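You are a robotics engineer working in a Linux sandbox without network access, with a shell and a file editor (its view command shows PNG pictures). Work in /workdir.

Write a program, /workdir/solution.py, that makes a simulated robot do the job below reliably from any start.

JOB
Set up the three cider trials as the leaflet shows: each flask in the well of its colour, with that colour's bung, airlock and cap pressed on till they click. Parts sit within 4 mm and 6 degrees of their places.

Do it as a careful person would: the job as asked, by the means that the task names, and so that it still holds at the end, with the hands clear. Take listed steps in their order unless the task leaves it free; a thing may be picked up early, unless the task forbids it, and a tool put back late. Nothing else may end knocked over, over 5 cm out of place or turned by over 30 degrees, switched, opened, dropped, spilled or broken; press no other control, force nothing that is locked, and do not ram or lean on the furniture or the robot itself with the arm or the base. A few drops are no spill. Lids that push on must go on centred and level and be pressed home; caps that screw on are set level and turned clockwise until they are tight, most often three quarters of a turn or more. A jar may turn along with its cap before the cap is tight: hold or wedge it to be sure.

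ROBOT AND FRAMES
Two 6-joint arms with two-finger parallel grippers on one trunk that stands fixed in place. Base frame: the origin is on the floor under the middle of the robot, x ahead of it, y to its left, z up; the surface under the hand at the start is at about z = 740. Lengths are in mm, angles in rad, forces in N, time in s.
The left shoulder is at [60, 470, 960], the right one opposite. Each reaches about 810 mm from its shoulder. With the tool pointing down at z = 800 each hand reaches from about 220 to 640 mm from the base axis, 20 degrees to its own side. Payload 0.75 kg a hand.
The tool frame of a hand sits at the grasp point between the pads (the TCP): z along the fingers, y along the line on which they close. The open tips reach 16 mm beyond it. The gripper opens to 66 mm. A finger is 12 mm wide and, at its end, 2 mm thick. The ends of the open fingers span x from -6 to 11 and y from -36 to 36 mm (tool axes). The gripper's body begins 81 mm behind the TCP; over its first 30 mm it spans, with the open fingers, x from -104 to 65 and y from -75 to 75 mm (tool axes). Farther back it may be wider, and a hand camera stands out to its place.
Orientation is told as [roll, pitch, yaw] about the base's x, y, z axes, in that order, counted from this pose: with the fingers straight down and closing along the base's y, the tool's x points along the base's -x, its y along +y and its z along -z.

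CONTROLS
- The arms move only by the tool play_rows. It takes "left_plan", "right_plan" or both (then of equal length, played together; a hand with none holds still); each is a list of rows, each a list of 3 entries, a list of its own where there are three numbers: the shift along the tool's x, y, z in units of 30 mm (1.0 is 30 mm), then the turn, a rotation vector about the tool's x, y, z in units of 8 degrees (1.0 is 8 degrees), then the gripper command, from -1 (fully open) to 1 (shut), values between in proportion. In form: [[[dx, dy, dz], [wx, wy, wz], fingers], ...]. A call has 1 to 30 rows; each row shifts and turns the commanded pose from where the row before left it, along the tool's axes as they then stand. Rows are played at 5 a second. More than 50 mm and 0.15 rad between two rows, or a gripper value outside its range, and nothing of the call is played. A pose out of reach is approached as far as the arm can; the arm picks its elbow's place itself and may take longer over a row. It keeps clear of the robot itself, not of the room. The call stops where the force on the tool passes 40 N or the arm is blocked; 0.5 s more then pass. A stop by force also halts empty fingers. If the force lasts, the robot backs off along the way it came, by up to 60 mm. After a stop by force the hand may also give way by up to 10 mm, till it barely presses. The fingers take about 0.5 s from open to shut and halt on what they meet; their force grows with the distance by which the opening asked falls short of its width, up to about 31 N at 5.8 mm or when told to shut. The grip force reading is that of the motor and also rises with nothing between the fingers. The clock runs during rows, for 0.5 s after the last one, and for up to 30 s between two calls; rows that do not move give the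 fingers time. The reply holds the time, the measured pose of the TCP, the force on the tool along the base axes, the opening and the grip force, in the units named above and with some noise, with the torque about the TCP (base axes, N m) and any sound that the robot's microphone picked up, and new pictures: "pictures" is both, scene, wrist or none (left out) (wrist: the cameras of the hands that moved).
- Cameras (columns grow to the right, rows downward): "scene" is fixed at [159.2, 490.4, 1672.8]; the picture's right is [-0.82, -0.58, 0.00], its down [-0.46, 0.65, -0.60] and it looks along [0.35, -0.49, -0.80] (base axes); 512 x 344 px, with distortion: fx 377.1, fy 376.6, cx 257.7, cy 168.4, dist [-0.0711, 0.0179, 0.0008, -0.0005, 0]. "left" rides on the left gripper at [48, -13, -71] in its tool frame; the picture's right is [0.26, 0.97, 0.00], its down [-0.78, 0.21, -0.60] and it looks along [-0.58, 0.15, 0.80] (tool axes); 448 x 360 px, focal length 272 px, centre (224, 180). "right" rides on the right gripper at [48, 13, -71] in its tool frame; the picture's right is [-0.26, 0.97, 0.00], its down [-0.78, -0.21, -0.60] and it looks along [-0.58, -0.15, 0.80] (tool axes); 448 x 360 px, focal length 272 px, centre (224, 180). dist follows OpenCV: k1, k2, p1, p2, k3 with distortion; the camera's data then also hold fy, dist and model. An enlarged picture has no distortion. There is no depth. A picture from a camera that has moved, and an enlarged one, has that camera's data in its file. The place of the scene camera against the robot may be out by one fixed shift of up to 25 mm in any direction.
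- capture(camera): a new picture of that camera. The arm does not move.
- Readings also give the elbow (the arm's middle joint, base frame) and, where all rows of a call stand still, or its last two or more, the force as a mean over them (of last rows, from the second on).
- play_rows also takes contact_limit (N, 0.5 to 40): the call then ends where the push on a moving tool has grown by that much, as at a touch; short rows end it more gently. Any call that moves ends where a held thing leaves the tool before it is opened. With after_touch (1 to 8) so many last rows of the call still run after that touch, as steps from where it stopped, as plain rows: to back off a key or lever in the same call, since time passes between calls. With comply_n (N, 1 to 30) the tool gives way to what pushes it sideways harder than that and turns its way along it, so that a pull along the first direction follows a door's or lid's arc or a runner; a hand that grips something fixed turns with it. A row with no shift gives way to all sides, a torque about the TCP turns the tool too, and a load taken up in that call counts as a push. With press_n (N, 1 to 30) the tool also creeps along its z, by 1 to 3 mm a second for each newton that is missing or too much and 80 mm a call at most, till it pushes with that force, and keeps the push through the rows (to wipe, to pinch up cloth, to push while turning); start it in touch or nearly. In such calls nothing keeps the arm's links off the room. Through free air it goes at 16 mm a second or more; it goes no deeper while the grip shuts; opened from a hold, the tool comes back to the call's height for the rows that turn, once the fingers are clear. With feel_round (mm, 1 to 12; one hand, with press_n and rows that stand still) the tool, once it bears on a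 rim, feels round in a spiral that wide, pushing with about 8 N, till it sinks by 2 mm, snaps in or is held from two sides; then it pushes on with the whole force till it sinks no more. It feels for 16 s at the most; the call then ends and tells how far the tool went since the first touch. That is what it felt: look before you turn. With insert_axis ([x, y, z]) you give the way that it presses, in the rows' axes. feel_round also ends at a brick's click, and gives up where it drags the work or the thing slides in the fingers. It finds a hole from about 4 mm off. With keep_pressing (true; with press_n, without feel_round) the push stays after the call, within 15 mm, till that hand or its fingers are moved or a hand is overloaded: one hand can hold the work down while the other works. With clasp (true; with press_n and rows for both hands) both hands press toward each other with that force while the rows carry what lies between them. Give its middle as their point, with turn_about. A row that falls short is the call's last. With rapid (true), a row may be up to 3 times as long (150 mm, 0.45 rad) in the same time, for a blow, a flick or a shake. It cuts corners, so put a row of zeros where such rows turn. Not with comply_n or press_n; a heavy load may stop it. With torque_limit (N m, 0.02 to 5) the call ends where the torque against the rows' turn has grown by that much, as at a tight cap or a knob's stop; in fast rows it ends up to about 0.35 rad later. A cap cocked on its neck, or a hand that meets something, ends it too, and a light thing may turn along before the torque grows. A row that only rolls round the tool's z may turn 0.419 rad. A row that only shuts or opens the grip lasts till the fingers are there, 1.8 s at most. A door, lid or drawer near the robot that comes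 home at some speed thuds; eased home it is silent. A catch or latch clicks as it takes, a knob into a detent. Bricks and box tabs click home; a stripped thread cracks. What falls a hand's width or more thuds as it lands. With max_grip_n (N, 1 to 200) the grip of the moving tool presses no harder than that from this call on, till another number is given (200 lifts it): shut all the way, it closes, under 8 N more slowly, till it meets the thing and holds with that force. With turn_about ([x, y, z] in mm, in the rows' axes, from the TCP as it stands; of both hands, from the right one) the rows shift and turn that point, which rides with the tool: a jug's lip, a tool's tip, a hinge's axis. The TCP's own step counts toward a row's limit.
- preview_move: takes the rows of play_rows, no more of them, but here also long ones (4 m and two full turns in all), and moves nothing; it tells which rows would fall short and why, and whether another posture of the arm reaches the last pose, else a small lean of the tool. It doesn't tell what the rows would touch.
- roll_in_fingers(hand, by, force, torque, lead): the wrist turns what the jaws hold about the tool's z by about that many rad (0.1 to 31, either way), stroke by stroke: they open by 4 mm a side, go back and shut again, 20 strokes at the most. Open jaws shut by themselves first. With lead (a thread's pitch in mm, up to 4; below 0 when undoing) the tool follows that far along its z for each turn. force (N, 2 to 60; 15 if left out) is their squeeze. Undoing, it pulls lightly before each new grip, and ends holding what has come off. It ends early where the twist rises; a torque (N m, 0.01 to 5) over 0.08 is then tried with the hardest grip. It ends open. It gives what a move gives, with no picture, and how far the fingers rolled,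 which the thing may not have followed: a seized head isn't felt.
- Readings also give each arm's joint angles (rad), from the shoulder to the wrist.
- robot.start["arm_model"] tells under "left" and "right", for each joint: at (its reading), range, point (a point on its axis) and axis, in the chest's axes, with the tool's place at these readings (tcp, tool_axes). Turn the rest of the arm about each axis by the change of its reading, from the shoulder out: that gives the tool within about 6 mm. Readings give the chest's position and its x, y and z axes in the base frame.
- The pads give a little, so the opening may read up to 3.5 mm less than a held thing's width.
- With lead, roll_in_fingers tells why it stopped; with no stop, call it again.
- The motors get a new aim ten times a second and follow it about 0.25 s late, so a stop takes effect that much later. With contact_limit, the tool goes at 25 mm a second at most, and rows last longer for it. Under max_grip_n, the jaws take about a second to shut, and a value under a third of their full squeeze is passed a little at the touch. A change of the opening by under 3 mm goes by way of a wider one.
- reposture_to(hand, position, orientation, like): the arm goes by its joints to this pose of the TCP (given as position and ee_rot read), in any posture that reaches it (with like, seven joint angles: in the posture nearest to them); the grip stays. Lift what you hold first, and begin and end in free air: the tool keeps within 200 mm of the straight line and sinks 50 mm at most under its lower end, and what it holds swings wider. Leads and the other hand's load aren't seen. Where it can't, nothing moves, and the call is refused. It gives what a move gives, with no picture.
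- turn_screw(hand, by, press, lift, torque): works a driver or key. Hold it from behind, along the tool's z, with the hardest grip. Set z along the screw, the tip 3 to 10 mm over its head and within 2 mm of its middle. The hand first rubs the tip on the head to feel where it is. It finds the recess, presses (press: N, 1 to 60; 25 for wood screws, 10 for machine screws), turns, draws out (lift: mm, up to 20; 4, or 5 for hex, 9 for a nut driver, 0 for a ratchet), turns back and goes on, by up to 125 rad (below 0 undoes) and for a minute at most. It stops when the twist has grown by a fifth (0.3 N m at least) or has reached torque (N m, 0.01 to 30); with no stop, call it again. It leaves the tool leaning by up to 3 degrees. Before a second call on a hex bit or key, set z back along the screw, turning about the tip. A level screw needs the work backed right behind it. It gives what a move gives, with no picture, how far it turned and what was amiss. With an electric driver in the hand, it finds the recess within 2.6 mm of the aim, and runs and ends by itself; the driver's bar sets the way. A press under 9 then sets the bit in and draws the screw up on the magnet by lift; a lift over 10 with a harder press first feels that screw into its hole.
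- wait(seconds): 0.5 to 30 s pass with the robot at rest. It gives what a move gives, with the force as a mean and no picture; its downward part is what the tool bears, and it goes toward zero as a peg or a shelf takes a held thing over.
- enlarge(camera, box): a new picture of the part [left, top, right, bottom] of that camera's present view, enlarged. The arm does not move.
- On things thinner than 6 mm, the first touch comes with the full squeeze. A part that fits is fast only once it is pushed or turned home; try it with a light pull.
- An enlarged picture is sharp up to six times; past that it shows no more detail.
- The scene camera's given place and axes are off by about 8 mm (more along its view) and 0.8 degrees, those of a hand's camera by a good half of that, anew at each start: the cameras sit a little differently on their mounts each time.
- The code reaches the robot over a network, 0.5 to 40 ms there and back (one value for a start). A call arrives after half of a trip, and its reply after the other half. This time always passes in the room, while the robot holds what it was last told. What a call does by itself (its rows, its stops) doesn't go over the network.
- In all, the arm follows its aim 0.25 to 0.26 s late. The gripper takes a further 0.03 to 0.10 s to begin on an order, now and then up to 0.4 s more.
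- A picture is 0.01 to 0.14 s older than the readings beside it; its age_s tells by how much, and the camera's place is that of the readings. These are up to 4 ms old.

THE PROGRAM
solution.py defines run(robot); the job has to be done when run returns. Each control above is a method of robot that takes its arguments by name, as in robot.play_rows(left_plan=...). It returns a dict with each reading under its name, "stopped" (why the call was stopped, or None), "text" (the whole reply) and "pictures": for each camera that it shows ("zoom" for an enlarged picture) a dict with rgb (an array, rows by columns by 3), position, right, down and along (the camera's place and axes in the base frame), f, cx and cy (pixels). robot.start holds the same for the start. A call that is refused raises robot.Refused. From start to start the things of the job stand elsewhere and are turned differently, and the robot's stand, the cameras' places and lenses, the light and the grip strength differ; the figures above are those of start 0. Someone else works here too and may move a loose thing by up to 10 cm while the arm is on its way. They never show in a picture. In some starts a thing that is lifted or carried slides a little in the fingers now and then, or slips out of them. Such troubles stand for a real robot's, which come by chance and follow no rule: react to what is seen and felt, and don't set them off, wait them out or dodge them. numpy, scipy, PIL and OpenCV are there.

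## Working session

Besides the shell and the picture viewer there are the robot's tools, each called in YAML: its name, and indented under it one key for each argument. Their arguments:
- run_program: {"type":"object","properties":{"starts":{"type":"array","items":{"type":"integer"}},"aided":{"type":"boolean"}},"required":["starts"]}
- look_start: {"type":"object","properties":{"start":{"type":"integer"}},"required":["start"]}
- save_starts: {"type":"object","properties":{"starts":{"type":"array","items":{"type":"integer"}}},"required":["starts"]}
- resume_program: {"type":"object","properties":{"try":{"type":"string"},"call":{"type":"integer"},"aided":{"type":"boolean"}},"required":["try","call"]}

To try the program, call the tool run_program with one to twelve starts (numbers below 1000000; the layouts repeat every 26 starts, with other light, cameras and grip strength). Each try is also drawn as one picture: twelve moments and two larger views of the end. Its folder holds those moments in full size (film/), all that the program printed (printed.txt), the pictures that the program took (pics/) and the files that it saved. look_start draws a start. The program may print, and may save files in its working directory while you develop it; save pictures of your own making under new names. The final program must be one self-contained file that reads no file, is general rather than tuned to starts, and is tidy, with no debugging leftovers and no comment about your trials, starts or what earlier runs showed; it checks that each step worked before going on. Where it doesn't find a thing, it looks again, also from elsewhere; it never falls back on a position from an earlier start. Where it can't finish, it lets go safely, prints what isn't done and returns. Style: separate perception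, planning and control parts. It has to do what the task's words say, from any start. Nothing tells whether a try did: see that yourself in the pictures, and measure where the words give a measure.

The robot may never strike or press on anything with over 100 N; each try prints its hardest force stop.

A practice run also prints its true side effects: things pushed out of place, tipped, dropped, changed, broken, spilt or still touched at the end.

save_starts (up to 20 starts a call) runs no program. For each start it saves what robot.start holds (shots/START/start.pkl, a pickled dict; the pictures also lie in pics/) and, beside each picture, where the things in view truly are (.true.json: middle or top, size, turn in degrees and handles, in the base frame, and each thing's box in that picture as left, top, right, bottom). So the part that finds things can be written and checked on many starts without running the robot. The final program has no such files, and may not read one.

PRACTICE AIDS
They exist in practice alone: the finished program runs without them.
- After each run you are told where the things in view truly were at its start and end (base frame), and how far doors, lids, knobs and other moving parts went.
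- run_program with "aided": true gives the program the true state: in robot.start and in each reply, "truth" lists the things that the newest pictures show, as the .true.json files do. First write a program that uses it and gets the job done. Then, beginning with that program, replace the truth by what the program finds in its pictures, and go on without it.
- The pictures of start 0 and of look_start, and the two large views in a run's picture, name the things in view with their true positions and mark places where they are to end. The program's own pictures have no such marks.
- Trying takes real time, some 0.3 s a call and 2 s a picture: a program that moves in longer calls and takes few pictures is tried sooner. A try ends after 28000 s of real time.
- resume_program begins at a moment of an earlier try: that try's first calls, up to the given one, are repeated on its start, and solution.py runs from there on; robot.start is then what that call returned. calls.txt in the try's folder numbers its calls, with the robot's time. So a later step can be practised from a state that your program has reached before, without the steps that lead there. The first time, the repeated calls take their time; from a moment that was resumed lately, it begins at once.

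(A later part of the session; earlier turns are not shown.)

```bash
cd /workdir; cat src/b_perception.py
```

```text
# ======================================================================================
# Perception
# ======================================================================================

class Lens:
    """How a camera's view maps to its picture."""

    def __init__(self, data):
        self.focal, self.centre = data["f"], np.array([data["cx"], data["cy"]])
        self.size = np.array(data["rgb"].shape[1::-1])

    def project(self, camera, points):
        local = (points - camera[:3, 3]) @ camera[:3, :3]
        return self.centre + self.focal * local[..., :2] / np.maximum(local[..., 2:], 1.0)

    def rays(self, camera, pixels):
        flat = (np.atleast_2d(pixels) - self.centre) / self.focal
        return np.column_stack([flat, np.ones(len(flat))]) @ camera[:3, :3].T

    def on_plane(self, camera, pixel, z):
        """Where the pixel's ray meets the level plane, or None."""
        ray = self.rays(camera, pixel)[0]
        length = (z - camera[2, 3]) / min(ray[2], -1e-6)
        return camera[:3, 3] + ray * length if 0 < length < 1200 else None

    def contains(self, pixels, border=3):
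        return np.all((pixels > border) & (pixels < self.size - border), axis=-1)


class Picture(Lens):
    """A hand camera's picture, with the arms' states when it was taken."""

    def __init__(self, hand, data, states):
        super().__init__(data)
        self.hand, self.states, self.rgb = hand, states, data["rgb"]

    def sort_colours(self, gains):
        """Makes a mask and a map of strength for each colour, and laxer masks for the lettered labels."""
        smooth = cv2.GaussianBlur((self.rgb * (gains / np.float32(255))).astype(np.float32), (0, 0), 0.6)
        hue, saturation, self.value = cv2.split(cv2.cvtColor(smooth, cv2.COLOR_RGB2HSV))

        def mask(first_hue, last_hue, least_saturation):
            in_range = (hue - first_hue) % 360 < (last_hue - first_hue) % 360
            return (in_range & (saturation > least_saturation) & (self.value > 0.1)).astype(np.uint8)

        self.masks = {"red": mask(340, 13, 0.38), "green": mask(80, 165, 0.22), "blue": mask(200, 245, 0.36),
                      "wood": mask(18, 44, 0.26), "foam": mask(28, 75, 0.1)}
        labels = {"red": mask(320, 13, 0.2), "green": mask(72, 175, 0.12), "blue": mask(195, 290, 0.2)}
        self.labels = {colour: labels[colour] & cv2.dilate(self.masks[colour], np.ones((21, 21))) for colour in COLOURS}
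        r, g, b = cv2.split(smooth)
        self.strength = {"red": r - 2 * g + b, "green": 2 * g - r - b, "blue": b - (r + g) / 2, "wood": r - b}


def sample(image, pixels):
    return ndimage.map_coordinates(image, [pixels[..., 1] - 0.5, pixels[..., 0] - 0.5],
                                   order=1, mode="nearest", output=np.float32)


def white_balance(images):
    """Gains that make the table grey."""
    pixels = np.vstack([image[::4, ::4].reshape(-1, 3) for image in images]).astype(np.float32)
    top = pixels.max(axis=1)
    grey = np.median(pixels[(np.ptp(pixels, axis=1) < 0.25 * top) & (top > 80) & (top < 245)], axis=0)
    return np.nan_to_num(grey.mean() / grey, nan=1.0)


def find_edges(mask, strength, pixels, normals, reach):
    """How far along each outward normal the mask ends, and whether it does so within reach."""
    steps = np.arange(-reach - 2, reach + 2.01, 0.5)
    lines = pixels[:, None] + normals[:, None] * steps[None, :, None]
    inside = sample(mask, lines) > 0.5
    leaves = (inside[:, :-1] & ~inside[:, 1:])[:, 4:-4]
    nearest = np.where(leaves, np.abs(steps[4:-5] + 0.25), np.inf).argmin(axis=1) + 4
    window = nearest[:, None] + np.arange(-4, 5)
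    fall = np.take_along_axis(-np.diff(sample(strength, lines), axis=1), window, axis=1)
    weight = np.maximum(fall, 0) ** 2 + 1e-9
    return (weight * (steps[window] + 0.25)).sum(axis=1) / weight.sum(axis=1), leaves.any(axis=1)


def polygon_normals(polygon):
    """Outward normals of a convex polygon's sides."""
    sides = np.roll(polygon, -1, axis=0) - polygon
    normals = np.column_stack([sides[:, 1], -sides[:, 0]])
    normals /= np.linalg.norm(normals, axis=1, keepdims=True) + 1e-9
    return normals * np.sign((normals * (polygon - polygon.mean(axis=0))).sum())


def hull_order(pixels):
    return cv2.convexHull(pixels.astype(np.float32), returnPoints=False)[:, 0]


def covered(hull_pixels, pixels, margin):
    """Which pixels lie within the margin of the convex hull of the others."""
    polygon = hull_pixels[hull_order(hull_pixels)]
    normals = polygon_normals(polygon)
    return (pixels @ normals.T - (polygon * normals).sum(axis=1)).max(axis=1) < margin


def silhouette(sections, project):
    """Points on the outline of a union of convex sections, with its normals in the picture."""
    images = [project(section) for section in sections]
    all_points, all_normals = [], []
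    for section, image in zip(sections, images):
        order = hull_order(image)
        corners, polygon = section[order], image[order]
        lengths = np.linalg.norm(np.roll(polygon, -1, axis=0) - polygon, axis=1) + 1e-9
        run = np.concatenate([[0], np.cumsum(lengths)])
        stations = np.linspace(0, run[-1], int(np.clip(run[-1] / 2, 16, 64)), endpoint=False)
        side = np.searchsorted(run, stations, "right") - 1
        share = ((stations - run[side]) / lengths[side])[:, None]
        points = corners[side] * (1 - share) + np.roll(corners, -1, axis=0)[side] * share
        free = np.ones(len(points), bool)
        for neighbour in images:
            if neighbour is not image:
                free &= ~covered(neighbour, project(points), 0.7)
        all_points.append(points[free])
        all_normals.append(polygon_normals(polygon)[side][free])
    return np.vstack(all_points), np.vstack(all_normals)


def ring_outline(project):
    """Both edges of a well's painted ring."""
    inner, outer = (circle(radius, 0, 40) for radius in RING_RADII)
    normals = [polygon_normals(project(edge)) for edge in (inner, outer)]
    normals = [n + np.roll(n, 1, axis=0) for n in normals]
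    normals = np.vstack([-normals[0], normals[1]])
    return np.vstack([inner, outer]), normals / (np.linalg.norm(normals, axis=1, keepdims=True) + 1e-9)


def band_outline(project, eye):
    """The edges of that side of a flask's label which faces the eye."""
    half = np.arccos(min(BAND_RADIUS / max(norm(eye[:2]), 1.0), 0.99))
    low, high = BAND_HEIGHTS

    def on_band(angle, z):
        angle, z = np.broadcast_arrays(azimuth_of(eye) + angle, z)
        return np.column_stack([BAND_RADIUS * np.cos(angle), BAND_RADIUS * np.sin(angle), z])

    arc, post = np.linspace(-0.85, 0.85, 24) * half, np.linspace(low + 3, high - 3, 7)
    edges = [(on_band(arc, z), on_band(arc + 0.02, z), on_band(arc, (low + high) / 2)) for z in (low, high)]
    edges += [(on_band(a, post), on_band(a, post + 1), on_band(a * 0.7, post)) for a in (-half, half)]
    points, ahead, inward = (np.vstack(part) for part in zip(*edges))
    along = project(ahead) - project(points)
    normals = np.column_stack([along[:, 1], -along[:, 0]]) / (np.linalg.norm(along, axis=1)[:, None] + 1e-9)
    return points, normals * np.sign((normals * (project(points) - project(inward))).sum(axis=1))[:, None]


@dataclass
class Scene:
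    """What can keep a thing's outline from being seen: solids, and parts of its own colour."""
    solids: list
    same_colour: list = field(default_factory=list)


def outline(kind, pose, picture, camera, scene):
    """The outline of a thing's coloured parts: local points, normals, and which are in sight."""
    def project(local):
        return picture.project(camera, transform(pose, local))

    eye = transform(inverse(pose), camera[:3, 3])
    if kind == "well":
        points, normals = ring_outline(project)
    elif kind == "flask":
        points, normals = band_outline(project, eye)
    else:
        points, normals = silhouette(SHAPES[kind].marks, project)
    pixels, placed = project(points), transform(pose, points)
    in_sight = picture.contains(pixels) & ((placed - camera[:3, 3]) @ camera[:3, 2] > 20)
    if kind == "airlock":
        in_sight &= ~SHAPES[kind].body[-1].hides(eye, points, 0.3)
    if kind == "flask":
        in_sight &= np.arctan2(eye[2] - BAND_HEIGHTS[0], norm(eye[:2]) - BAND_RADIUS) < 68 * DEG
    ray = placed.mean(axis=0) - camera[:3, 3]
    spread = np.linalg.norm(points - points.mean(axis=0), axis=1).max()
    for solid in scene.solids:
        towards = solid.centre - camera[:3, 3]
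        if norm(towards - ray * np.clip(towards @ ray / (ray @ ray), 0, 1)) < solid.radius + spread + 2:
            in_sight &= ~solid.hides(camera[:3, 3], placed, 0.5)
    for mark in scene.same_colour:
        if np.all((mark - camera[:3, 3]) @ camera[:3, 2] > 20):
            in_sight &= ~covered(picture.project(camera, mark), pixels, 2.0)
    return points, normals, in_sight


def nudged(pose, change):
    """The pose shifted in its parent's frame and tipped about its own x and y."""
    return make_pose(pose[:3, 3] + change[:3], pose[:3, :3] @ rotation([change[3], change[4], 0]))


LEAST_MATCH = {"flask": 0.5, "stand": 0.6, "well": 0.7, "bung": 0.7, "airlock": 0.7, "cap": 0.7}


@dataclass
class Sighting:
    """A shape fitted to a picture, with the edges that bear it out."""
    kind: str
    colour: str
    pose: np.ndarray
    points: np.ndarray
    normals: np.ndarray
    edges: np.ndarray
    scale: float
    swelling: float
    in_sight: float
    match: float
    vividness: float

    @property
    def convincing(self):
        return (self.match > LEAST_MATCH[self.kind] + 0.1 and self.in_sight > 0.5
                and abs(self.swelling) < 0.8 + 0.6 * self.scale)

    @property
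    def score(self):
        return self.match + 0.25 * self.in_sight + self.vividness


def fit_outline(kind, colour, guess, spread, reach, picture, camera, scene):
    """Moves the guess, within about its spread, till its outline lies on the picture's edges."""
    middle = transform(guess, SHAPES[kind].marks[-1].mean(axis=0))
    depth = (middle - camera[:3, 3]) @ camera[:3, 2]
    if depth < 40:
        return None
    scale = picture.focal / depth
    mask = picture.labels[colour] if kind == "flask" else picture.masks[colour]
    if kind in ("flask", "stand"):
        mask = cv2.morphologyEx(mask, cv2.MORPH_CLOSE, np.ones((int(3 * scale) * 2 + 3,) * 2, np.uint8))
    tolerance = max(1.3, (1.6 if kind in ("flask", "stand") else 0.9) * scale)
    reaches = np.geomspace(max(reach * scale, 2 * tolerance), 1.5 * tolerance, 6)
    change, spread = np.zeros(6), np.append(spread, 0.6 + 0.3 * scale)
    for step, span in enumerate([*reaches, tolerance]):
        pose = nudged(guess, change)
        points, normals, in_sight = outline(kind, pose, picture, camera, scene)
        if in_sight.sum() < 8:
            return None
        points, normals = points[in_sight], normals[in_sight]
        pixels = picture.project(camera, transform(pose, points))
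        offsets, found = find_edges(mask, picture.strength[colour], pixels + normals * change[5], normals, span)
        if found.sum() < 8:
            return None
        if step == len(reaches):
            break
        slopes = np.column_stack([
            ((picture.project(camera, transform(nudged(guess, change + d), points)) - pixels)
             * normals).sum(axis=1) / d.sum() for d in np.diag([0.1, 0.1, 0.1, 1e-3, 1e-3, 0])[:5]]
            + [np.ones(len(points))])
        weights = found / (1 + (offsets / (0.5 * span)) ** 2) * 24 / len(points) / (0.2 * span) ** 2
        normal = slopes.T @ (slopes * weights[:, None]) + np.diag(spread ** -2.0)
        change += np.linalg.solve(normal, slopes.T @ (weights * offsets) - change / spread ** 2)
    found &= np.abs(offsets) < tolerance
    edges = pixels + normals * (offsets + change[5])[:, None]
    vividness = sample(picture.strength[colour], edges - normals * 2.5 * scale).mean()
    return Sighting(kind, colour, pose, points[found], normals[found], edges[found],
                    scale, change[5], in_sight.mean(), found.mean(), vividness)


def top_has_hole(sighting, picture, camera):
    """Whether the middle of a round part's top is darker than the rest of it; None if unclear."""
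    height = SHAPES[sighting.kind].height
    if angle_between(sighting.pose[:3, 2], camera[:3, 3] - sighting.pose[:3, 3]) > 68 * DEG:
        return None
    middle, rim = (sample(picture.value, picture.project(camera, transform(sighting.pose, ring)))
                   for ring in (revolved([(1, height), (3, height)]), circle(11, height, 16)))
    return bool(np.percentile(middle, 25) < 0.8 * np.median(rim))


def shows_foam(sighting, picture, camera):
    """Whether the foam on the cider is where a sighted flask would have it."""
    pixels = picture.project(camera, transform(sighting.pose, revolved([(14, FOAM_HEIGHT), (28, FOAM_HEIGHT)])))
    return (sample(picture.masks["foam"], pixels) * picture.contains(pixels)).mean() > 0.45


def resting_pose(kind, position, azimuth=0.0, floor=TABLE):
    axes = lying(azimuth) if kind in LYING_KINDS else np.eye(3)
    return make_pose([position[0], position[1], floor + REST_HEIGHT[kind]], axes)


def is_lying(pose):
    return abs(pose[2, 2]) < 0.7


def resting_spread(pose, across, height, tilt):
    return np.array([across, across, height, tilt, 0.5 if is_lying(pose) else tilt])


def on_table(position):
    return all(low < value < high for value, (low, high) in zip(position, TABLE_AREA))


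def template_guesses(kind, mask, picture, camera):
    """Places where the mask, seen from above, looks most like a well's ring or like the stand."""
    cell = 3.0
    xs, ys = (np.arange(low, high, cell) for low, high in TABLE_AREA)
    z = TABLE + REST_HEIGHT[kind] + (7 if kind == "stand" else 0)
    grid = np.stack(np.meshgrid(xs, ys, [z], indexing="ij"), axis=-1)[:, :, 0]
    pixels = picture.project(camera, grid)
    above = sample(mask, pixels) * picture.contains(pixels)
    u, v = np.mgrid[-36:37, -36:37] * cell
    guesses = []
    for azimuth in np.arange(0, np.pi, 10 * DEG) if kind == "stand" else [0.0]:
        if kind == "stand":
            c, s = np.cos(azimuth), np.sin(azimuth)
            beyond = np.maximum(np.abs(u * c + v * s) - 85, np.abs(v * c - u * s) - 26)
        else:
            beyond = np.abs(np.hypot(u, v) - np.mean(RING_RADII)) - 4
        core, surround = beyond < 0, (beyond > 6) & (beyond < 18)
        response = cv2.filter2D(above, -1, (core / core.sum() - surround / surround.sum()).astype(np.float32))
        i, j = np.unravel_index(response.argmax(), response.shape)
        guesses.append((response[i, j], resting_pose(kind, (xs[i], ys[j]), azimuth)))
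    strength, pose = max(guesses, key=lambda guess: guess[0])
    return [pose] if strength > (0.5 if kind == "stand" else 0.15) else []


def blob_guesses(kind, mask, picture, camera, floor=TABLE):
    """Poses on a level floor in which a thing of this kind could explain a patch of the mask."""
    middle = floor + {"flask": np.mean(BAND_HEIGHTS), "bung": 22, "airlock": 16, "cap": 11}[kind]
    least, most = {"flask": (200, 4000), "bung": (350, 3000), "airlock": (70, 2500), "cap": (350, 3000)}[kind]
    if kind == "flask":
        mask = cv2.morphologyEx(mask, cv2.MORPH_CLOSE, np.ones((5, 5), np.uint8))
    count, labels, stats, centroids = cv2.connectedComponentsWithStats(mask)
    guesses = []
    for label in np.nonzero(stats[1:, cv2.CC_STAT_AREA] >= 20)[0] + 1:
        spot = picture.on_plane(camera, centroids[label] + 0.5, middle)
        if spot is None or not on_table(spot):
            continue
        scale = picture.focal / ((spot - camera[:3, 3]) @ camera[:3, 2])
        area = stats[label, cv2.CC_STAT_AREA] / scale ** 2
        if not least < area < most:
            continue
        if kind == "flask":
            away = turn_z(azimuth_of(spot - camera[:3, 3]))
            guesses += [resting_pose(kind, spot + away @ [28, side, 0]) for side in (0, -22, 22)]
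            continue
        depth = cv2.distanceTransform((labels == label).astype(np.uint8), cv2.DIST_L2, 5) / scale
        for _ in range(3):
            row, column = np.unravel_index(depth.argmax(), depth.shape)
            spot = picture.on_plane(camera, [column + 0.5, row + 0.5], middle)
            if spot is None or depth.max() < (3 if kind == "airlock" else 9):
                break
            if kind != "airlock":
                guesses.append(resting_pose(kind, spot, floor=floor))
            elif depth.max() < 13:
                guesses += [resting_pose(kind, spot - 21 * lying(azimuth)[:, 2], azimuth, floor)
                            for azimuth in np.arange(8) * np.pi / 4]
                if floor == TABLE:
                    guesses.append(make_pose(picture.on_plane(camera, [column, row], floor + 22) - 18 * UP))
            cv2.circle(depth, (int(column), int(row)), int(max(24, 1.6 * depth.max()) * scale), 0, -1)
    return guesses


def finger_edges(darkest, picture, mount, reach):
    """Outline points of the open fingertips in the tool frame, their normals and their edges."""
    points, normals = [], []
    for frame in finger_frames(picture.states[picture.hand].opening):
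        tip, tip_normals = silhouette([transform(frame, FINGER_END)], lambda p: picture.project(mount, p))
        near_end = tip[:, 2] > -14
        points.append(tip[near_end])
        normals.append(tip_normals[near_end])
    points, normals = np.vstack(points), np.vstack(normals)
    pixels = picture.project(mount, points)
    level = cv2.threshold((darkest * 255).clip(0, 255).astype(np.uint8), 0, 255, cv2.THRESH_OTSU)[0] / 255
    offsets, found = find_edges((darkest < level).astype(np.uint8), -darkest, pixels, normals, reach)
    found &= picture.contains(pixels)
    return points[found], normals[found], (pixels + normals * offsets[:, None])[found]


def triangulate(shots):
    """Points in space from the features that pairs of pictures share; shots are (picture, camera)."""
    sift, matcher = cv2.SIFT_create(), cv2.BFMatcher()
    features = []
    for picture, camera in shots:
        keys, descriptors = sift.detectAndCompute(cv2.cvtColor(picture.rgb, cv2.COLOR_RGB2GRAY), None)
        if len(keys) > 10:
            rays = picture.rays(camera, np.array([key.pt for key in keys]) + 0.5)
            features.append((camera[:3, 3], rays / np.linalg.norm(rays, axis=1, keepdims=True), descriptors))
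    points = []
    for (eye_a, rays_a, seen_a), (eye_b, rays_b, seen_b) in itertools.combinations(features, 2):
        for best, second in matcher.knnMatch(seen_a, seen_b, k=2):
            a, b = rays_a[best.queryIdx], rays_b[best.trainIdx]
            if best.distance < 0.8 * second.distance and a @ b < np.cos(8 * DEG):
                lengths = np.linalg.solve([[1, -a @ b], [a @ b, -1]], [(eye_b - eye_a) @ a, (eye_b - eye_a) @ b])
                ends = eye_a + a * lengths[0], eye_b + b * lengths[1]
                if lengths.min() > 120 and norm(ends[0] - ends[1]) < 5:
                    points.append(np.mean(ends, axis=0))
    return np.reshape(points, (-1, 3))


def find_leaflet(points):
    """The leaning sheet on which most of the raised points lie, as a solid, or None."""
    points = points[(points[:, 2] > TABLE + 15) & (points[:, 2] < TABLE + LEAFLET_HEIGHT)]
    if len(points) < 15:
        return None
    fits = []
    for yaw in np.arange(-35, 35.1, 0.5) * DEG:
        local = points @ turn_z(yaw)
        feet = local[:, 0] - (local[:, 2] - TABLE) * np.tan(LEAFLET_LEAN)
        votes = np.exp(-0.5 * ((feet[:, None] - feet) / 4) ** 2)
        on_sheet = votes[votes.sum(axis=1).argmax()] > 0.2
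        fits.append((votes.sum(axis=1).max(), yaw, np.median(feet[on_sheet]), local[on_sheet, 1]))
    strength, yaw, foot, along = max(fits, key=lambda fit: fit[0])
    if strength < 12:
        return None
    within = (along > along[:, None] - 5) & (along < along[:, None] + LEAFLET_WIDTH - 15)
    first, last = np.percentile(along[within[within.sum(axis=1).argmax()]], [2, 98])
    sides = (min(last + 15 - LEAFLET_WIDTH, first - 15), max(first - 15 + LEAFLET_WIDTH, last + 15))
    top = box((foot + LEAFLET_HEIGHT * np.tan(LEAFLET_LEAN),), sides, (TABLE + LEAFLET_HEIGHT,))
    return Solid(np.vstack([box((foot, foot + LEAFLET_DEPTH), sides, (TABLE,)), top]) @ turn_z(yaw).T)
```

```bash
cd /workdir; cat src/c_world.py
```

```text
class Filter:
    """An iterated Kalman filter over blocks of numbers."""

    def __init__(self):
        self.x, self.cov = np.zeros(0), np.zeros((0, 0))

    def add(self, spread):
        block = np.arange(len(self.x), len(self.x) + len(spread))
        self.x = np.pad(self.x, (0, len(spread)))
        self.cov = np.pad(self.cov, (0, len(spread)))
        self.fade(block, 0.0, spread)
        return block

    def fade(self, block, keep, spread):
        """Keeps that share of what is known of a block and lets the rest start anew."""
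        self.x[block] *= keep
        self.cov[block] *= keep
        self.cov[:, block] *= keep
        self.cov[block, block] += (1 - keep ** 2) * np.square(spread)

    def slopes(self, function, active, x):
        value = function(x)
        columns = []
        for index in active:
            moved = x.copy()
            moved[index] += 1e-4
            columns.append((function(moved) - value) / 1e-4)
        return value, np.column_stack(columns)

    def derive(self, block, function, active, spread):
        """Makes a block a function of the active numbers, plus fresh noise."""
        value, slopes = self.slopes(function, active, self.x)
        step = np.eye(len(self.x))
        step[block] = 0
        step[np.ix_(block, active)] = slopes
        self.x[block] = value
        self.cov = step @ self.cov @ step.T
        self.cov[block, block] += np.square(spread)

    def update(self, residuals, active, gate=np.inf):
        """Takes in whitened residuals unless they contradict what is known by more than the gate."""
        prior = self.cov[np.ix_(active, active)]
        weight = np.linalg.inv(prior)
        change, x = np.zeros(len(active)), self.x.copy()
        for _ in range(3):
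            value, slopes = self.slopes(residuals, active, x)
            posterior = np.linalg.inv(weight + slopes.T @ slopes)
            change = posterior @ slopes.T @ (slopes @ change - value)
            x[active] = self.x[active] + change
        if change @ weight @ change > gate:
            return False
        gain = self.cov[:, active] @ weight
        self.x += gain @ change
        self.cov += gain @ (posterior - prior) @ gain.T
        self.cov = (self.cov + self.cov.T) / 2
        return True


@dataclass
class ArmState:
    """What an arm's motors read, and the mass that it carries."""
    q: np.ndarray
    opening: float
    torques: np.ndarray


class ArmModel:
    """Where a hand and its camera truly are, given the readings and the filter's numbers."""

    DRIFT = np.array([1.3, 1.3, 1.3, 0.25 * DEG, 0.25 * DEG, 0.25 * DEG])

    def __init__(self, kinematics, lens, mount, estimate):
        self.kinematics, self.lens, self.nominal_mount, self.estimate = kinematics, lens, mount, estimate
        self.gains = np.ones(3)
        self.offsets = estimate.add(np.array([0.6, 0.6, 0.8, 2.5, 2.5, 2.5]) * DEG)
        self.flex = estimate.add([1e-5, 0.002, 0.002, 0.012, 0.012, 1e-5])
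        self.drift = estimate.add(self.DRIFT)
        self.fingers = estimate.add([1.0, 1.0, 1.0])
        self.mounting = estimate.add([4, 4, 4, 0.4 * DEG, 0.4 * DEG, 0.4 * DEG])
        self.numbers = np.arange(self.offsets[0], self.mounting[-1] + 1)
        self.state = None

    def take(self, state):
        """Takes a new reading; the part of the error that no joint explains fades with travel."""
        if self.state is not None:
            travel = np.abs(state.q - self.state.q).sum() / 1.2
            travel += np.abs(state.torques - self.state.torques).sum() / 8
            self.estimate.fade(self.drift, np.exp(-travel), self.DRIFT)
        self.state = state

    def tool(self, x=None):
        x, state = self.estimate.x if x is None else x, self.state
        pose = self.kinematics.forward(state.q + x[self.offsets] + x[self.flex] * state.torques)
        drift = x[self.drift]
        return make_pose(transform(pose, x[self.fingers]) + drift[:3], rotation(drift[3:]) @ pose[:3, :3])

    def mount(self, x=None):
        change = (self.estimate.x if x is None else x)[self.mounting]
        return make_pose(self.nominal_mount[:3, 3] + change[:3], rotation(change[3:]) @ self.nominal_mount[:3, :3])

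    def camera(self, x=None):
        return self.tool(x) @ self.mount(x)

    def posture(self, tools):
        """True postures for the poses; NaN where the arm should not go."""
        q = self.kinematics.solve(tools)
        return np.where(self.kinematics.allows(q - self.estimate.x[self.offsets])[..., None], q, np.nan)

    def reading_for(self, tools, load):
        """The joint readings with which the hand will truly be at the poses."""
        x = self.estimate.x
        axes = rotation(-x[self.drift][3:]) @ tools[..., :3, :3]
        q = self.kinematics.solve(make_pose(tools[..., :3, 3] - x[self.drift][:3] - axes @ x[self.fingers], axes))
        return q - x[self.offsets] - x[self.flex] * self.kinematics.gravity(q, load)


@dataclass(eq=False)
class Thing:
    """A thing of the job. Its place is None (unknown), "table", "stack" or the hand that holds it."""
    kind: str
    colour: str
    numbers: np.ndarray
    base: np.ndarray = None
    place: str = None
    last_seen: np.ndarray = None
    trust: int = 0
    clicked: bool = False

    @property
    def shape(self):
        return SHAPES[self.kind]

    @property
    def is_fast(self):
        return self.clicked and self.place == "stack"

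    def __str__(self):
        return f"{self.colour} {self.kind}"


class World:
    """All that is known of the arms and the things, kept up to date from the pictures."""

    def __init__(self, start):
        self.estimate = Filter()
        self.arms = {}
        for hand in HANDS:
            kinematics = Kinematics(start["arm_model"][hand], np.array(start["chest position"]))
            data = start["pictures"][hand]
            axes = Rotation.from_matrix(np.column_stack([data["right"], data["down"], data["along"]]))
            mount = inverse(read_pose(start, hand)) @ make_pose(data["position"], axes.as_matrix())
            self.arms[hand] = ArmModel(kinematics, Lens(data), mount, self.estimate)
        names = [(kind, colour) for kind in ("well",) + STACK for colour in COLOURS] + [("stand", "wood")]
        self.things = {name: Thing(*name, self.estimate.add(np.ones(5))) for name in names}
        self.leaflet = None

    # ---- where things are

    def known(self, *kinds):
        return [t for t in self.things.values() if t.place and (not kinds or t.kind in kinds)]

    def held_by(self, hand):
        return next((t for t in self.things.values() if t.place == hand), None)

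    def load(self, hand):
        held = self.held_by(hand)
        return held.shape.mass if held else 0.0

    def carried_skin(self, hand):
        """Points on what a hand holds, in its tool frame."""
        held = self.held_by(hand)
        return transform(self.local_pose(held), held.shape.skin) if held else np.zeros((0, 3))

    def support(self, thing):
        """The thing on which this one is to sit."""
        return self.things[(("well",) + STACK)[STACK.index(thing.kind)], thing.colour]

    def local_pose(self, thing, x=None):
        return nudged(thing.base, (self.estimate.x if x is None else x)[thing.numbers])

    def pose(self, thing, x=None):
        if thing.is_fast:
            return self.seat(thing, x)
        local = self.local_pose(thing, x)
        return self.arms[thing.place].tool(x) @ local if thing.place in HANDS else local

    def numbers(self, thing):
        """The filter's numbers on which the thing's pose depends."""
        if thing.is_fast:
            return self.numbers(self.support(thing))
        return np.union1d(thing.numbers, self.arms[thing.place].numbers) if thing.place in HANDS else thing.numbers

    def seat(self, thing, x=None):
        """The pose of the thing when it is home, on its support or where that is to be."""
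        below = self.support(thing)
        under = self.pose(below, x) if below.kind == "well" or below.place == "stack" else self.seat(below, x)
        return make_pose(transform(under, UP * SEAT_HEIGHT[thing.kind]), under[:3, :3])

    def off_seat(self, thing):
        return self.pose(thing)[:3, 3] - self.seat(thing)[:3, 3]

    def mark_centre(self, thing):
        return transform(self.pose(thing), thing.shape.marks[-1].mean(axis=0))

    def solids_of(self, thing, pose=None):
        pose = self.pose(thing) if pose is None else pose
        return [solid.at(pose) for solid in thing.shape.body]

    def rack(self):
        wells = [self.pose(well)[:3, 3] for well in self.known("well")]
        if len(wells) < 2:
            return []
        axes = turn_z(azimuth_of(wells[-1] - wells[-2]))
        sides = (-RACK_REACH, RACK_REACH)
        around = box(sides, sides, (-RACK_HEIGHT, -1.5)) @ axes.T
        return [Solid(np.vstack([well * [1, 1, 0] + (TABLE + RACK_HEIGHT) * UP + around for well in wells]))]

    def furniture(self):
        return self.rack() + ([self.leaflet] if self.leaflet else [])

    def ledges(self):
        """What a small part may rest on besides the table."""
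        return self.rack() + [solid for stand in self.known("stand") for solid in self.solids_of(stand)]

    def floor_under(self, kind, pose):
        """The height of what a thing in that pose seems to rest on."""
        middle = transform(pose, UP * SHAPES[kind].height / 2)
        floors = [ledge.top for ledge in self.ledges() if kind in PARTS
                  and ledge.distance(np.array([[*middle[:2], ledge.top - 1]]))[0] < 8]
        return min([TABLE] + floors, key=lambda floor: abs(floor + REST_HEIGHT[kind] - pose[2, 3]))

    def arm_solids(self, hand):
        arm = self.arms[hand]
        return (finger_solids(arm.tool(), arm.state.opening) + [solid.at(arm.tool()) for solid in HAND_BODY]
                + [arm.kinematics.forearm_solid(arm.state.q)])

    def scene_for(self, thing, hand):
        """What may hide the thing from a hand's camera, but for that hand's own fingers."""
        solids = self.arm_solids(other(hand)) + (self.furniture() if thing.kind != "well" else [])
        marks = []
        for neighbour in self.known():
            if neighbour is not thing:
                solids += self.solids_of(neighbour)
                if neighbour.colour == thing.colour and neighbour.kind not in ("well", "flask"):
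                    marks += [transform(self.pose(neighbour), mark) for mark in neighbour.shape.marks]
        return Scene(solids, marks)

    def with_fingers(self, scene, hand, tool=None):
        arm = self.arms[hand]
        fingers = finger_solids(arm.tool() if tool is None else tool, arm.state.opening)
        return Scene(scene.solids + fingers, scene.same_colour)

    # ---- changes of place

    def carry_over(self, thing, place, source, active, spread):
        """Gives the thing the source's pose, and an uncertainty that follows the source's."""
        base = source(self.estimate.x)

        def change(x):
            after = source(x)
            return np.concatenate([after[:3, 3] - base[:3, 3], rotation_vector(inverse(base) @ after)[:2]])

        self.estimate.derive(thing.numbers, change, active, spread)
        thing.place, thing.base = place, base

    def loosen(self, thing, changes):
        """Allows for independent changes of a thing's pose, one in each row."""
        self.estimate.cov[np.ix_(thing.numbers, thing.numbers)] += changes.T @ changes

    def may_have_slid(self, thing, shift, turn):
        """A held thing can slide along the pads and swing about the line between them."""
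        swing = turn * np.append(np.cross([0, 1, 0], self.local_pose(thing)[:3, 3]), [0, 1])
        self.loosen(thing, np.vstack([np.diag([shift, 0, shift, 0, 0]), swing]))

    def may_have_shifted(self, colour):
        """A flask has some play in its well."""
        self.loosen(self.things["flask", colour], np.diag([1.0, 1.0, 0, 0.1 * DEG, 0.1 * DEG]))

    def grasped(self, thing, hand, square):
        """The fingers have shut on the thing. A square grip centres it; any other may also have turned it."""
        arm = self.arms[hand]
        before = inverse(arm.tool()) @ self.pose(thing)
        spin = make_pose(axes=turn_z(np.arctan2(-before[1, 0], before[1, 1])))
        spread = [0.7, 10, 0.7, 0.3, 1.5 * DEG] if square else [3, 6, 3, 8 * DEG, 8 * DEG]
        self.carry_over(thing, hand, lambda x: inverse(arm.tool(x)) @ self.pose(thing, x) @ spin,
                        np.union1d(arm.numbers, thing.numbers), spread)
        if square:
            self.estimate.update(lambda x: self.local_pose(thing, x)[1, 2:] / [0.6 * DEG, 0.4], thing.numbers)

    def released(self, thing, place):
        """The thing has been let go of where the hand held it, on the table or on its stack."""
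        pose = self.pose(thing)
        spin = make_pose(axes=turn_z(np.arctan2(-pose[2, 0], pose[2, 1]) if is_lying(pose) else 0.0))
        self.carry_over(thing, place, lambda x: self.pose(thing, x) @ spin, self.numbers(thing),
                        [2, 2, 3, 3 * DEG, 3 * DEG])
        thing.trust = 2
        if not thing.is_fast:
            height = TABLE + REST_HEIGHT[thing.kind] if place == "table" else self.seat(thing)[2, 3]
            tipping = [2] if is_lying(pose) else [0, 1]
            self.estimate.update(lambda x: np.append(self.pose(thing, x)[2, tipping] / (0.2 * DEG),
                                                     (self.pose(thing, x)[2, 3] - height) / 0.6), thing.numbers)

    def heard_click(self):
        for part in filter(None, map(self.held_by, HANDS)):
            if part.kind in PARTS and norm(self.off_seat(part)) < SEAT_DEPTH[part.kind] + 5:
                part.clicked = True

    def lost(self, thing):
        thing.last_seen, thing.place, thing.clicked = self.pose(thing)[:3, 3], None, False
        thing.last_seen[2] = TABLE

    # ---- pictures

    @contextlib.contextmanager
    def looking_back(self):
        """Lets the arms be put where they were for earlier pictures, and brings them back after."""
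        now = {hand: arm.state for hand, arm in self.arms.items()}
        yield
        self.recall(now)

    def recall(self, states):
        for hand, state in states.items():
            self.arms[hand].take(state)

    def review(self, pictures, things=None):
        with self.looking_back():
            for picture in pictures:
                self.recall(picture.states)
                self.observe(picture, things)

    def calibrate_camera(self, pictures):
        """Finds a camera's colour cast, and its place on the hand from the fingers, which stay dark."""
        first, arm = pictures[0], self.arms[pictures[0].hand]
        arm.gains = white_balance([picture.rgb for picture in pictures])
        darkest = cv2.GaussianBlur(np.max([p.rgb for p in pictures], axis=(0, 3)) / np.float32(255), (0, 0), 0.6)
        before = self.estimate.x.copy(), self.estimate.cov.copy()
        for reach in (40, 30, 20, 12, 8, 5, 3, 2):
            points, normals, edges = finger_edges(darkest, first, arm.mount(), reach)
            self.estimate.x, self.estimate.cov = before[0].copy(), before[1].copy()
            self.estimate.update(
                lambda x: ((first.project(arm.mount(x), points) - edges) * normals).sum(axis=1) / (0.3 * reach),
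                arm.mounting)

    def locate_leaflet(self, pictures):
        shots = []
        with self.looking_back():
            for picture in pictures:
                self.recall(picture.states)
                shots.append((picture, self.arms[picture.hand].camera()))
        self.leaflet = find_leaflet(triangulate(shots))

    def fuse(self, thing, sighting, picture, gate):
        """Takes a sighting into the filter. An outline's errors are far from independent."""
        arm, count = self.arms[picture.hand], len(sighting.points)
        noise = np.hypot(0.5, 0.25 * sighting.scale) * np.sqrt(max(count / 12, 1))
        swelling = np.hypot(0.4, 0.25 * sighting.scale)
        common = 1 - 1 / np.sqrt(1 + count * (swelling / noise) ** 2)
        turn = self.pose(thing)[:3, :3].T @ sighting.pose[:3, :3]
        points = sighting.points @ (shortest_turn(turn[:, 2], UP) @ turn).T

        def residuals(x):
            pixels = picture.project(arm.camera(x), transform(self.pose(thing, x), points))
            off = ((pixels - sighting.edges) * sighting.normals).sum(axis=1)
            return (off - common * off.mean()) / noise

        return self.estimate.update(residuals, np.union1d(arm.numbers, self.numbers(thing)), gate)

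    def spread_in(self, thing, picture):
        """How far the thing may be from where the picture's camera expects it."""
        arm, pose = self.arms[picture.hand], self.pose(thing)
        camera = arm.camera()

        def change(x):
            seen = camera @ inverse(arm.camera(x)) @ self.pose(thing, x)
            return np.concatenate([seen[:3, 3] - pose[:3, 3], rotation_vector(inverse(pose) @ seen)[:2]])

        active = np.union1d(arm.numbers, self.numbers(thing))
        slopes = self.estimate.slopes(change, active, self.estimate.x)[1]
        return np.sqrt(np.diag(slopes @ self.estimate.cov[np.ix_(active, active)] @ slopes.T))

    def share_in_sight(self, thing, hand, tool=None, lens=None, scene=None):
        """How much of a thing's outline a hand's camera should see."""
        arm = self.arms[hand]
        camera = (arm.tool() if tool is None else tool) @ arm.mount()
        scene = self.with_fingers(scene or self.scene_for(thing, hand), hand, tool)
        return outline(thing.kind, self.pose(thing), lens or arm.lens, camera, scene)[2].mean()

    def track(self, thing, picture):
        """The thing's outline near where it should be, or None."""
        spread = 1.5 * self.spread_in(thing, picture) + [1, 1, 1, 0.01, 0.01]
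        scene = self.with_fingers(self.scene_for(thing, picture.hand), picture.hand)
        sighting = fit_outline(thing.kind, thing.colour, self.pose(thing), spread, np.clip(2 * spread[:3].max(), 4, 20),
                               picture, self.arms[picture.hand].camera(), scene)
        return sighting if sighting and sighting.match > LEAST_MATCH[thing.kind] and sighting.in_sight > 0.25 else None

    def fits_in(self, thing, pose):
        """Whether a thing could lie there without cutting into anything that is as sure to be there."""
        if thing.kind == "well":
            return on_table(pose[:3, 3])
        skin = transform(pose, thing.shape.skin)
        neighbours = self.known("flask") if thing.kind == "flask" else self.known()
        solids = self.furniture() + [solid for neighbour in neighbours if neighbour is not thing
                                     for solid in self.solids_of(neighbour)]
        return on_table(pose[:3, 3]) and all(solid.distance(skin).min() > -7 for solid in solids)

    def candidates(self, thing, picture):
        """Sightings, good or poor, of what may be the thing anywhere on the table; the best first."""
        arm = self.arms[picture.hand]
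        camera, scene = arm.camera(), self.with_fingers(self.scene_for(thing, picture.hand), picture.hand)
        mask = picture.masks[thing.colour].copy()
        for mark in scene.same_colour + (
                [solid.corners for solid in self.rack()] if thing.kind == "stand" else []):
            if np.all((mark - camera[:3, 3]) @ camera[:3, 2] > 20):
                corners = picture.project(camera, mark)
                cv2.fillConvexPoly(mask, corners[hull_order(corners)].astype(np.int32), 0)
        guesses = (template_guesses if thing.kind in ("well", "stand") else blob_guesses)(thing.kind, mask, picture, camera)
        for ledge in self.ledges() if thing.kind in PARTS else ():
            guesses += [guess for guess in blob_guesses(thing.kind, mask, picture, camera, ledge.top)
                        if self.floor_under(thing.kind, guess) == ledge.top]
        doubt = 3 if thing.kind == "well" else 1
        reach = {"flask": 20, "stand": 14, "airlock": 7}.get(thing.kind, 10)
        sightings = []
        for guess in guesses:
            spread = resting_spread(guess, 20, 4 * doubt, 1.5 * DEG * doubt)
            sighting = fit_outline(thing.kind, thing.colour, guess, spread, reach, picture, camera, scene)
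            if not sighting or not self.fits_in(thing, sighting.pose):
                continue
            if thing.kind in ("bung", "cap") and top_has_hole(sighting, picture, camera) is (thing.kind == "cap"):
                continue
            if thing.kind == "flask" and not shows_foam(sighting, picture, camera):
                continue
            sightings.append(sighting)
        return sorted(sightings, key=lambda sighting: -sighting.score)

    def discover(self, thing, sighting, picture):
        """Takes a thing as resting on the table where it was sighted."""
        if thing.place == "table" and angle_between(sighting.pose[:3, 2], self.pose(thing)[:3, 2]) < 0.3:
            if self.fuse(thing, sighting, picture, gate=25):
                return True
        floor = self.floor_under(thing.kind, sighting.pose)
        thing.place = "table"
        thing.base = resting_pose(thing.kind, sighting.pose[:3, 3], azimuth_of(sighting.pose[:3, 2]), floor)
        height, tilt = (1.0, 2 * DEG) if thing.kind == "airlock" or floor > TABLE else (0.4, 0.2 * DEG)
        if is_lying(thing.base) != is_lying(sighting.pose):
            thing.base, height = make_pose(sighting.pose[:3, 3]), 5.0
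        self.estimate.fade(thing.numbers, 0.0, resting_spread(thing.base, 30, height, tilt))
        if not self.fuse(thing, sighting, picture, gate=40):
            self.lost(thing)
            return False
        thing.trust = 0
        for neighbour in self.known(*PARTS) if thing.kind == "flask" else ():
            if neighbour.place == "table" and not self.fits_in(neighbour, self.pose(neighbour)):
                self.lost(neighbour)
        return True

    def observe(self, picture, things=None):
        """Updates what the picture shows; tells for each thing if it was seen, missing or out of sight (None)."""
        picture.sort_colours(self.arms[picture.hand].gains)
        things = list(self.things.values()) if things is None else things
        result, doubtful = dict.fromkeys(things), [thing for thing in things if not thing.place]
        for thing in [thing for thing in things if thing.place]:
            expected = self.share_in_sight(thing, picture.hand, lens=picture)
            if expected < 0.3:
                continue
            sighting = self.track(thing, picture)
            if sighting and self.fuse(thing, sighting, picture, gate=40):
                result[thing] = True
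            elif expected > 0.6:
                result[thing] = False
                if thing.place == "table":
                    doubtful.append(thing)
        for thing in doubtful:
            found = next((sighting for sighting in self.candidates(thing, picture) if sighting.convincing), None)
            if found:
                result[thing] = self.discover(thing, found, picture)
        for thing, seen in result.items():
            if seen is not None and thing.place:
                thing.trust = min(thing.trust + (1 if seen else -1), 3)
                if thing.trust <= 0 and thing.place == "table":
                    self.lost(thing)
        return result


def read_pose(reply, hand):
    axes = Rotation.from_euler("xyz", reply[f"{hand}_ee_rot"]).as_matrix() @ FINGERS_DOWN
    return make_pose(reply[f"{hand}_position"], axes)
```

```bash
cd /workdir; sed -n 1,290p src/d_planning.py
```

```text
# ======================================================================================
# Planning
# ======================================================================================

ROBOT_BODY = [Solid(box((-300, 185), (-700, 700), (600, 838)))] + [
    Solid(box((-60, 150), (y - 90, y + 90), (800, 1030))) for y in (-470, 470)]
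STRAY_FLASK = Solid(revolved([(140, 0), (140, SHAPES["flask"].height)]))
FINGER_GAP = 7.0
EASY_TORQUE, MOST_TORQUE = 10.8, 11.8
TIP_CENTRE = np.array([np.mean(TIP_X), 0, TIP_Z])


class Room:
    """The table and a set of solids to keep clear of."""

    ENOUGH = 60.0

    def __init__(self, solids):
        self.solids = solids
        self.lows = np.array([solid.corners.min(axis=0) for solid in self.solids])
        self.highs = np.array([solid.corners.max(axis=0) for solid in self.solids])

    def gap(self, points, enough=ENOUGH):
        """The least distance of the points from the solids, up to what is enough."""
        lows, highs, least = self.lows - enough, self.highs + enough, enough
        for i in np.nonzero(np.all((lows < points.max(axis=0)) & (highs > points.min(axis=0)), axis=1))[0]:
            near = points[np.all((points > lows[i]) & (points < highs[i]), axis=1)]
            least = self.solids[i].distance(near).min(initial=least)
        return least

    def clearance(self, kinematics, q, opening, load=()):
        """How free an arm is; the farther a part is from the fingertips, the more room it asks for."""
        elbow, wrist, _, tool = kinematics.links(q)
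        fingers, body = transform(tool, finger_skin(opening)), transform(tool, BODY_SKIN)
        gaps = [self.gap(fingers), fingers[:, 2].min() - TABLE + 8,
                self.gap(body) - 4, body[:, 2].min() - TABLE - 4,
                self.gap(np.linspace((elbow + wrist) / 2, wrist, 6), 2 * self.ENOUGH) - FOREARM_RADIUS - 8]
        if len(load):
            carried = transform(tool, load)
            gaps += [self.gap(carried), carried[:, 2].min() - TABLE]
        return min(gaps)


@dataclass(eq=False)
class Grip:
    """The tool's pose in a round thing's frame, up to a spin about the thing's axis.

    The fingers come down at least as far apart as the opening, and shut to between the two widths.
    """
    pose: np.ndarray
    widths: tuple
    opening: float
    cost: float = 0.0
    square: bool = True


def grips_on(width, floor, overshoot, tilts, flips=(0,)):
    """Grips square to the axis, whose fingertips end at the floor's height and reach a little past it."""
    grips = []
    for tilt, flip in itertools.product(np.array(tilts) * DEG, flips):
        axes = leaning(0, tilt) @ turn_z(flip * np.pi)
        tip = np.array([overshoot, 0, np.ptp(TIP_X) / 2]) * np.sin(tilt) + UP * floor
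        grips.append(Grip(make_pose(tip - axes @ TIP_CENTRE, axes), (width, width), width + 2 * FINGER_GAP))
    return grips


GRIPS = {
    "flask": grips_on(36, 104, 12, range(0, 61, 5)),
    "bung": grips_on(34, 19, 7, range(0, 56, 5)),
    "cap": grips_on(39, 3.5, 7, range(0, 56, 5)),
    "airlock": grips_on(32, 44, 9, range(10, 91, 5), flips=(0, 1)),
}

# Where else a part can be held: the height of a point on its axis, the tool's tilts from the axis (degrees),
# the width there, and a cost.
HOLDS = {
    "flask": [],
    "bung": [(24, range(0, 66, 5), 34, 0.5)],
    "cap": [(10, range(0, 66, 5), 39, 0.5)],
    "airlock": [*((height, range(30, 151, 10), 32, 0.5) for height in (39, 49, 60, 70)),
                (21, range(60, 151, 5), 15.6, 1.0)],
}


@functools.cache
def makeshift_grips(kind):
    """Grips that only serve to move a part: on any hold, also askew or with one finger close by."""
    skin, grips = np.vstack([solid.surface(3) for solid in SHAPES[kind].body]), []
    for height, tilts, width, cost in HOLDS[kind]:
        for tilt, roll in itertools.product(tilts, range(0, 360, 10)):
            axes = leaning(0, tilt * DEG) @ turn_z(roll * DEG)
            skew = np.arcsin(min(abs(axes[2, 1]), 1)) / DEG
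            pose = make_pose(UP * height - axes @ (TIP_CENTRE - 4.5 * UP), axes)
            local = transform(inverse(pose), skin)
            between = local[covered(FINGER_END[:, ::2], local[:, ::2], 0.0), 1]
            spare = np.ptp(between) - width
            for gaps in ((6, 6), (2, 8), (8, 2)) if skew < 36 and -2 < spare < 14 else ():
                low, high = between.min() - gaps[0], between.max() + gaps[1]
                price = cost + 0.1 * abs(spare) + (skew / 24) ** 2 + 1.5 * (gaps[0] != gaps[1])
                if high - low < FULL_OPENING and (tilt or roll == 0):
                    grips.append(Grip(shifted(pose, axes[:, 1] * (low + high) / 2), (width, width + max(spare, 0)),
                                      high - low, price, square=False))
    return grips


@dataclass
class Stance:
    """A hand holding a thing at one place, and how wide it can open there."""
    hand: str
    grip: Grip
    pose: np.ndarray
    tool: np.ndarray
    q: np.ndarray
    opening: float
    cost: float


class Site:
    """A place of a thing, with the best stance there for each hand and grip."""

    GOOD_CLEARANCE = 10.0

    def __init__(self, world, kind, pose, room, grips=None, pressing=False, spins=None, least_clearance=2.0, floor=1.0):
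        self.world, self.room, self.least_clearance, self.floor = world, room, least_clearance, TABLE + floor
        self.grips = GRIPS[kind] if grips is None else grips
        if spins is None:
            spins = np.arange(-150, -29, 3) if is_lying(pose) else np.arange(0, 360, 7.5)
        self.poses = pose @ make_pose(axes=turn_z(np.array(spins) * DEG))
        self.tools = self.poses @ np.reshape([grip.pose for grip in self.grips], (-1, 1, 4, 4))
        self.rise = 45.0 + (WELL_DEPTH if kind == "flask" else 0)
        common = 3.2 * self.tools[..., 2, 1] ** 2 + 0.5 * (1 - self.tools[..., 2, 2] ** 2) * (1 + pressing)
        common += np.array([grip.cost for grip in self.grips])[:, None]
        self.postures, self.costs, self.stances = {}, {}, {}
        for hand, arm in world.arms.items():
            q, above = arm.posture(self.tools), arm.posture(backed_out(self.tools, self.rise))
            cost = common + arm.kinematics.strain(q, pressing) + 0.5 * np.abs(q - above).max(axis=-1)
            if kind == "flask":
                torque = arm.kinematics.gravity(q, SHAPES[kind].mass)[..., 1]
                cost += np.where(pressing & (torque > MOST_TORQUE), np.inf, (torque - EASY_TORQUE).clip(0) ** 2)
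            self.postures[hand], self.costs[hand] = q, np.nan_to_num(cost, nan=np.inf, posinf=np.inf)

    def bounds(self, hand):
        return self.costs[hand].min(axis=1)

    def stance(self, hand, index):
        if (hand, index) not in self.stances:
            best = None
            for spin in np.argsort(self.costs[hand][index]):
                if self.costs[hand][index, spin] >= (best.cost if best else np.inf):
                    break
                best = cheapest(best, self.tried(hand, index, spin))
            self.stances[hand, index] = best
        return self.stances[hand, index]

    def tried(self, hand, index, spin):
        arm, grip, tool = self.world.arms[hand], self.grips[index], self.tools[index, spin]
        q = self.postures[hand][index, spin]

        def clearance(opening):
            if transform(tool, finger_skin(opening))[:, 2].min() < self.floor:
                return -np.inf
            least = self.room.clearance(arm.kinematics, q, opening)
            for distance in (20, self.rise) if least > self.least_clearance else ():
                above = arm.kinematics.solve(backed_out(tool, distance))
                least = min(least, self.room.clearance(arm.kinematics, above, opening))
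            return least

        least = clearance(grip.opening)
        if least < self.least_clearance:
            return None
        openings = (opening for opening in (FULL_OPENING, min(grip.opening + 8, FULL_OPENING))
                    if clearance(opening) > min(least, self.GOOD_CLEARANCE) - 0.5)
        cost = self.costs[hand][index, spin] + 2 * (max(self.GOOD_CLEARANCE - least, 0) / 8) ** 2
        return Stance(hand, grip, self.poses[spin], tool, q, next(openings, grip.opening), cost)


@dataclass
class Transfer:
    """The stances in which one hand takes a thing and, unless it is to go onto the table, puts it home."""
    take: Stance
    bring: Stance = None

    @property
    def cost(self):
        return self.take.cost + (self.bring.cost if self.bring else 0.0)


def cheapest(*options):
    return min(filter(None, options), key=lambda option: option.cost, default=None)


def transfer_bounds(*sites):
    return sorted((bound, hand, index) for hand in HANDS
                  for index, bound in enumerate(sum(site.bounds(hand) for site in sites)))


def best_transfer(*sites, limit=np.inf):
    """The best hand and grip for one site, or for two one after the other; None if they cost over the limit."""
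    best = None
    for bound, hand, index in transfer_bounds(*sites):
        if bound >= limit:
            break
        stances = list(itertools.takewhile(bool, (site.stance(hand, index) for site in sites)))
        if len(stances) == len(sites) and Transfer(*stances).cost < limit:
            best = Transfer(*stances)
            limit = best.cost
    return best


class Roadmap:
    """Finds a short free path for one arm, through raised postures or, if need be, through random ones."""

    MARGIN = 24.0
    HEIGHTS = (870, 930, 990, 1050, 1110)

    def __init__(self, world, hand, room, goal):
        self.world, self.room, self.arm = world, room, world.arms[hand]
        self.kinematics, self.held, self.load = self.arm.kinematics, world.held_by(hand), world.carried_skin(hand)
        self.nodes, self.legs = [self.kinematics.solve(self.arm.tool()), goal], {}
        self.ends = [(self.kinematics.forward(q)[:3, 3], self.clearance(q)) for q in self.nodes]

    def clearance(self, q):
        return self.room.clearance(self.kinematics, q, self.arm.state.opening, self.load)

    def is_free(self, q):
        """Near its ends a path may be as tight as they are."""
        position = self.kinematics.forward(q)[:3, 3]
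        return self.clearance(q) >= min(self.MARGIN, *(gap - 2 + 0.2 * norm(position - at) for at, gap in self.ends))

    def upright(self, postures):
        """The postures, turned about the tool so that a held flask stands upright."""
        if not self.held or self.held.kind != "flask":
            return postures
        tools, axis = self.kinematics.forward(postures), self.world.local_pose(self.held)[:3, 2]
        for tool in tools:
            tool[:3, :3] = shortest_turn(tool[:3, :3] @ axis, UP) @ tool[:3, :3]
        return self.kinematics.solve(tools)

    def add(self, postures):
        postures = self.upright(np.reshape(postures, (-1, 6)))
        self.nodes += [q for q in postures[self.kinematics.allows(postures)] if self.is_free(q)]

    def raised(self, q):
        """The posture at greater heights, drawn in as far as it must be."""
        tool, inward = self.kinematics.forward(q), -turn_z(q[0])[:, 0] * np.arange(0, 200, 20)[:, None]
        for height in self.HEIGHTS:
            postures = self.arm.posture(shifted(tool, inward + UP * (height - tool[2, 3])))
            if height > tool[2, 3] + 25:
                yield from postures[np.abs(postures - q).max(axis=1) < 1.3][:1]

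    def free_leg(self, a, b):
        """Postures from one to the other by the joints; None if the arm cannot go that way."""
        leg = np.vstack([a, self.upright(np.linspace(a, b, int(self.kinematics.effort(a, b) / 20) + 2)[1:])])
        if self.held and self.held.kind == "flask":
            torques = self.kinematics.gravity(leg, self.held.shape.mass)[:, 1]
            if not (self.kinematics.allows(leg[1:], slack=0.1).all() and np.abs(np.diff(leg, axis=0)).max() < 0.4
                    and torques.max() < max(MOST_TORQUE, torques[0], torques[-1]) + 0.1):
                return None
        return leg if all(map(self.is_free, leg[1:-1])) else None

    def search(self):
        """Tries the shortest path that is left, again and again, till all its legs are free."""
        nodes = np.array(self.nodes)
        lengths = self.kinematics.effort(*np.broadcast_arrays(nodes[:, None], nodes)) + 40
        while True:
            distances, following = dijkstra(lengths.T, indices=1, return_predecessors=True)
            if np.isinf(distances[0]):
                return None
            node, legs = 0, []
            while node != 1:
                pair = node, following[node]
                if pair not in self.legs:
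                    self.legs[pair] = self.free_leg(*nodes[list(pair)])
                if self.legs[pair] is None:
                    lengths[pair] = lengths[pair[::-1]] = np.inf
                    break
                legs.append(self.legs[pair])
                node = pair[1]
            else:
                return legs

    def path(self):
        start, goal = self.nodes
        if np.isnan(self.nodes).any():
            return None
        self.add([q for anchor in (start, (start + goal) / 2, goal) for q in self.raised(anchor)])
        if legs := self.search():
            return legs
        random = np.random.default_rng(0)
        for spread, anchor in itertools.product((0.12, 0.3), (start, (start + goal) / 2, goal)):
```

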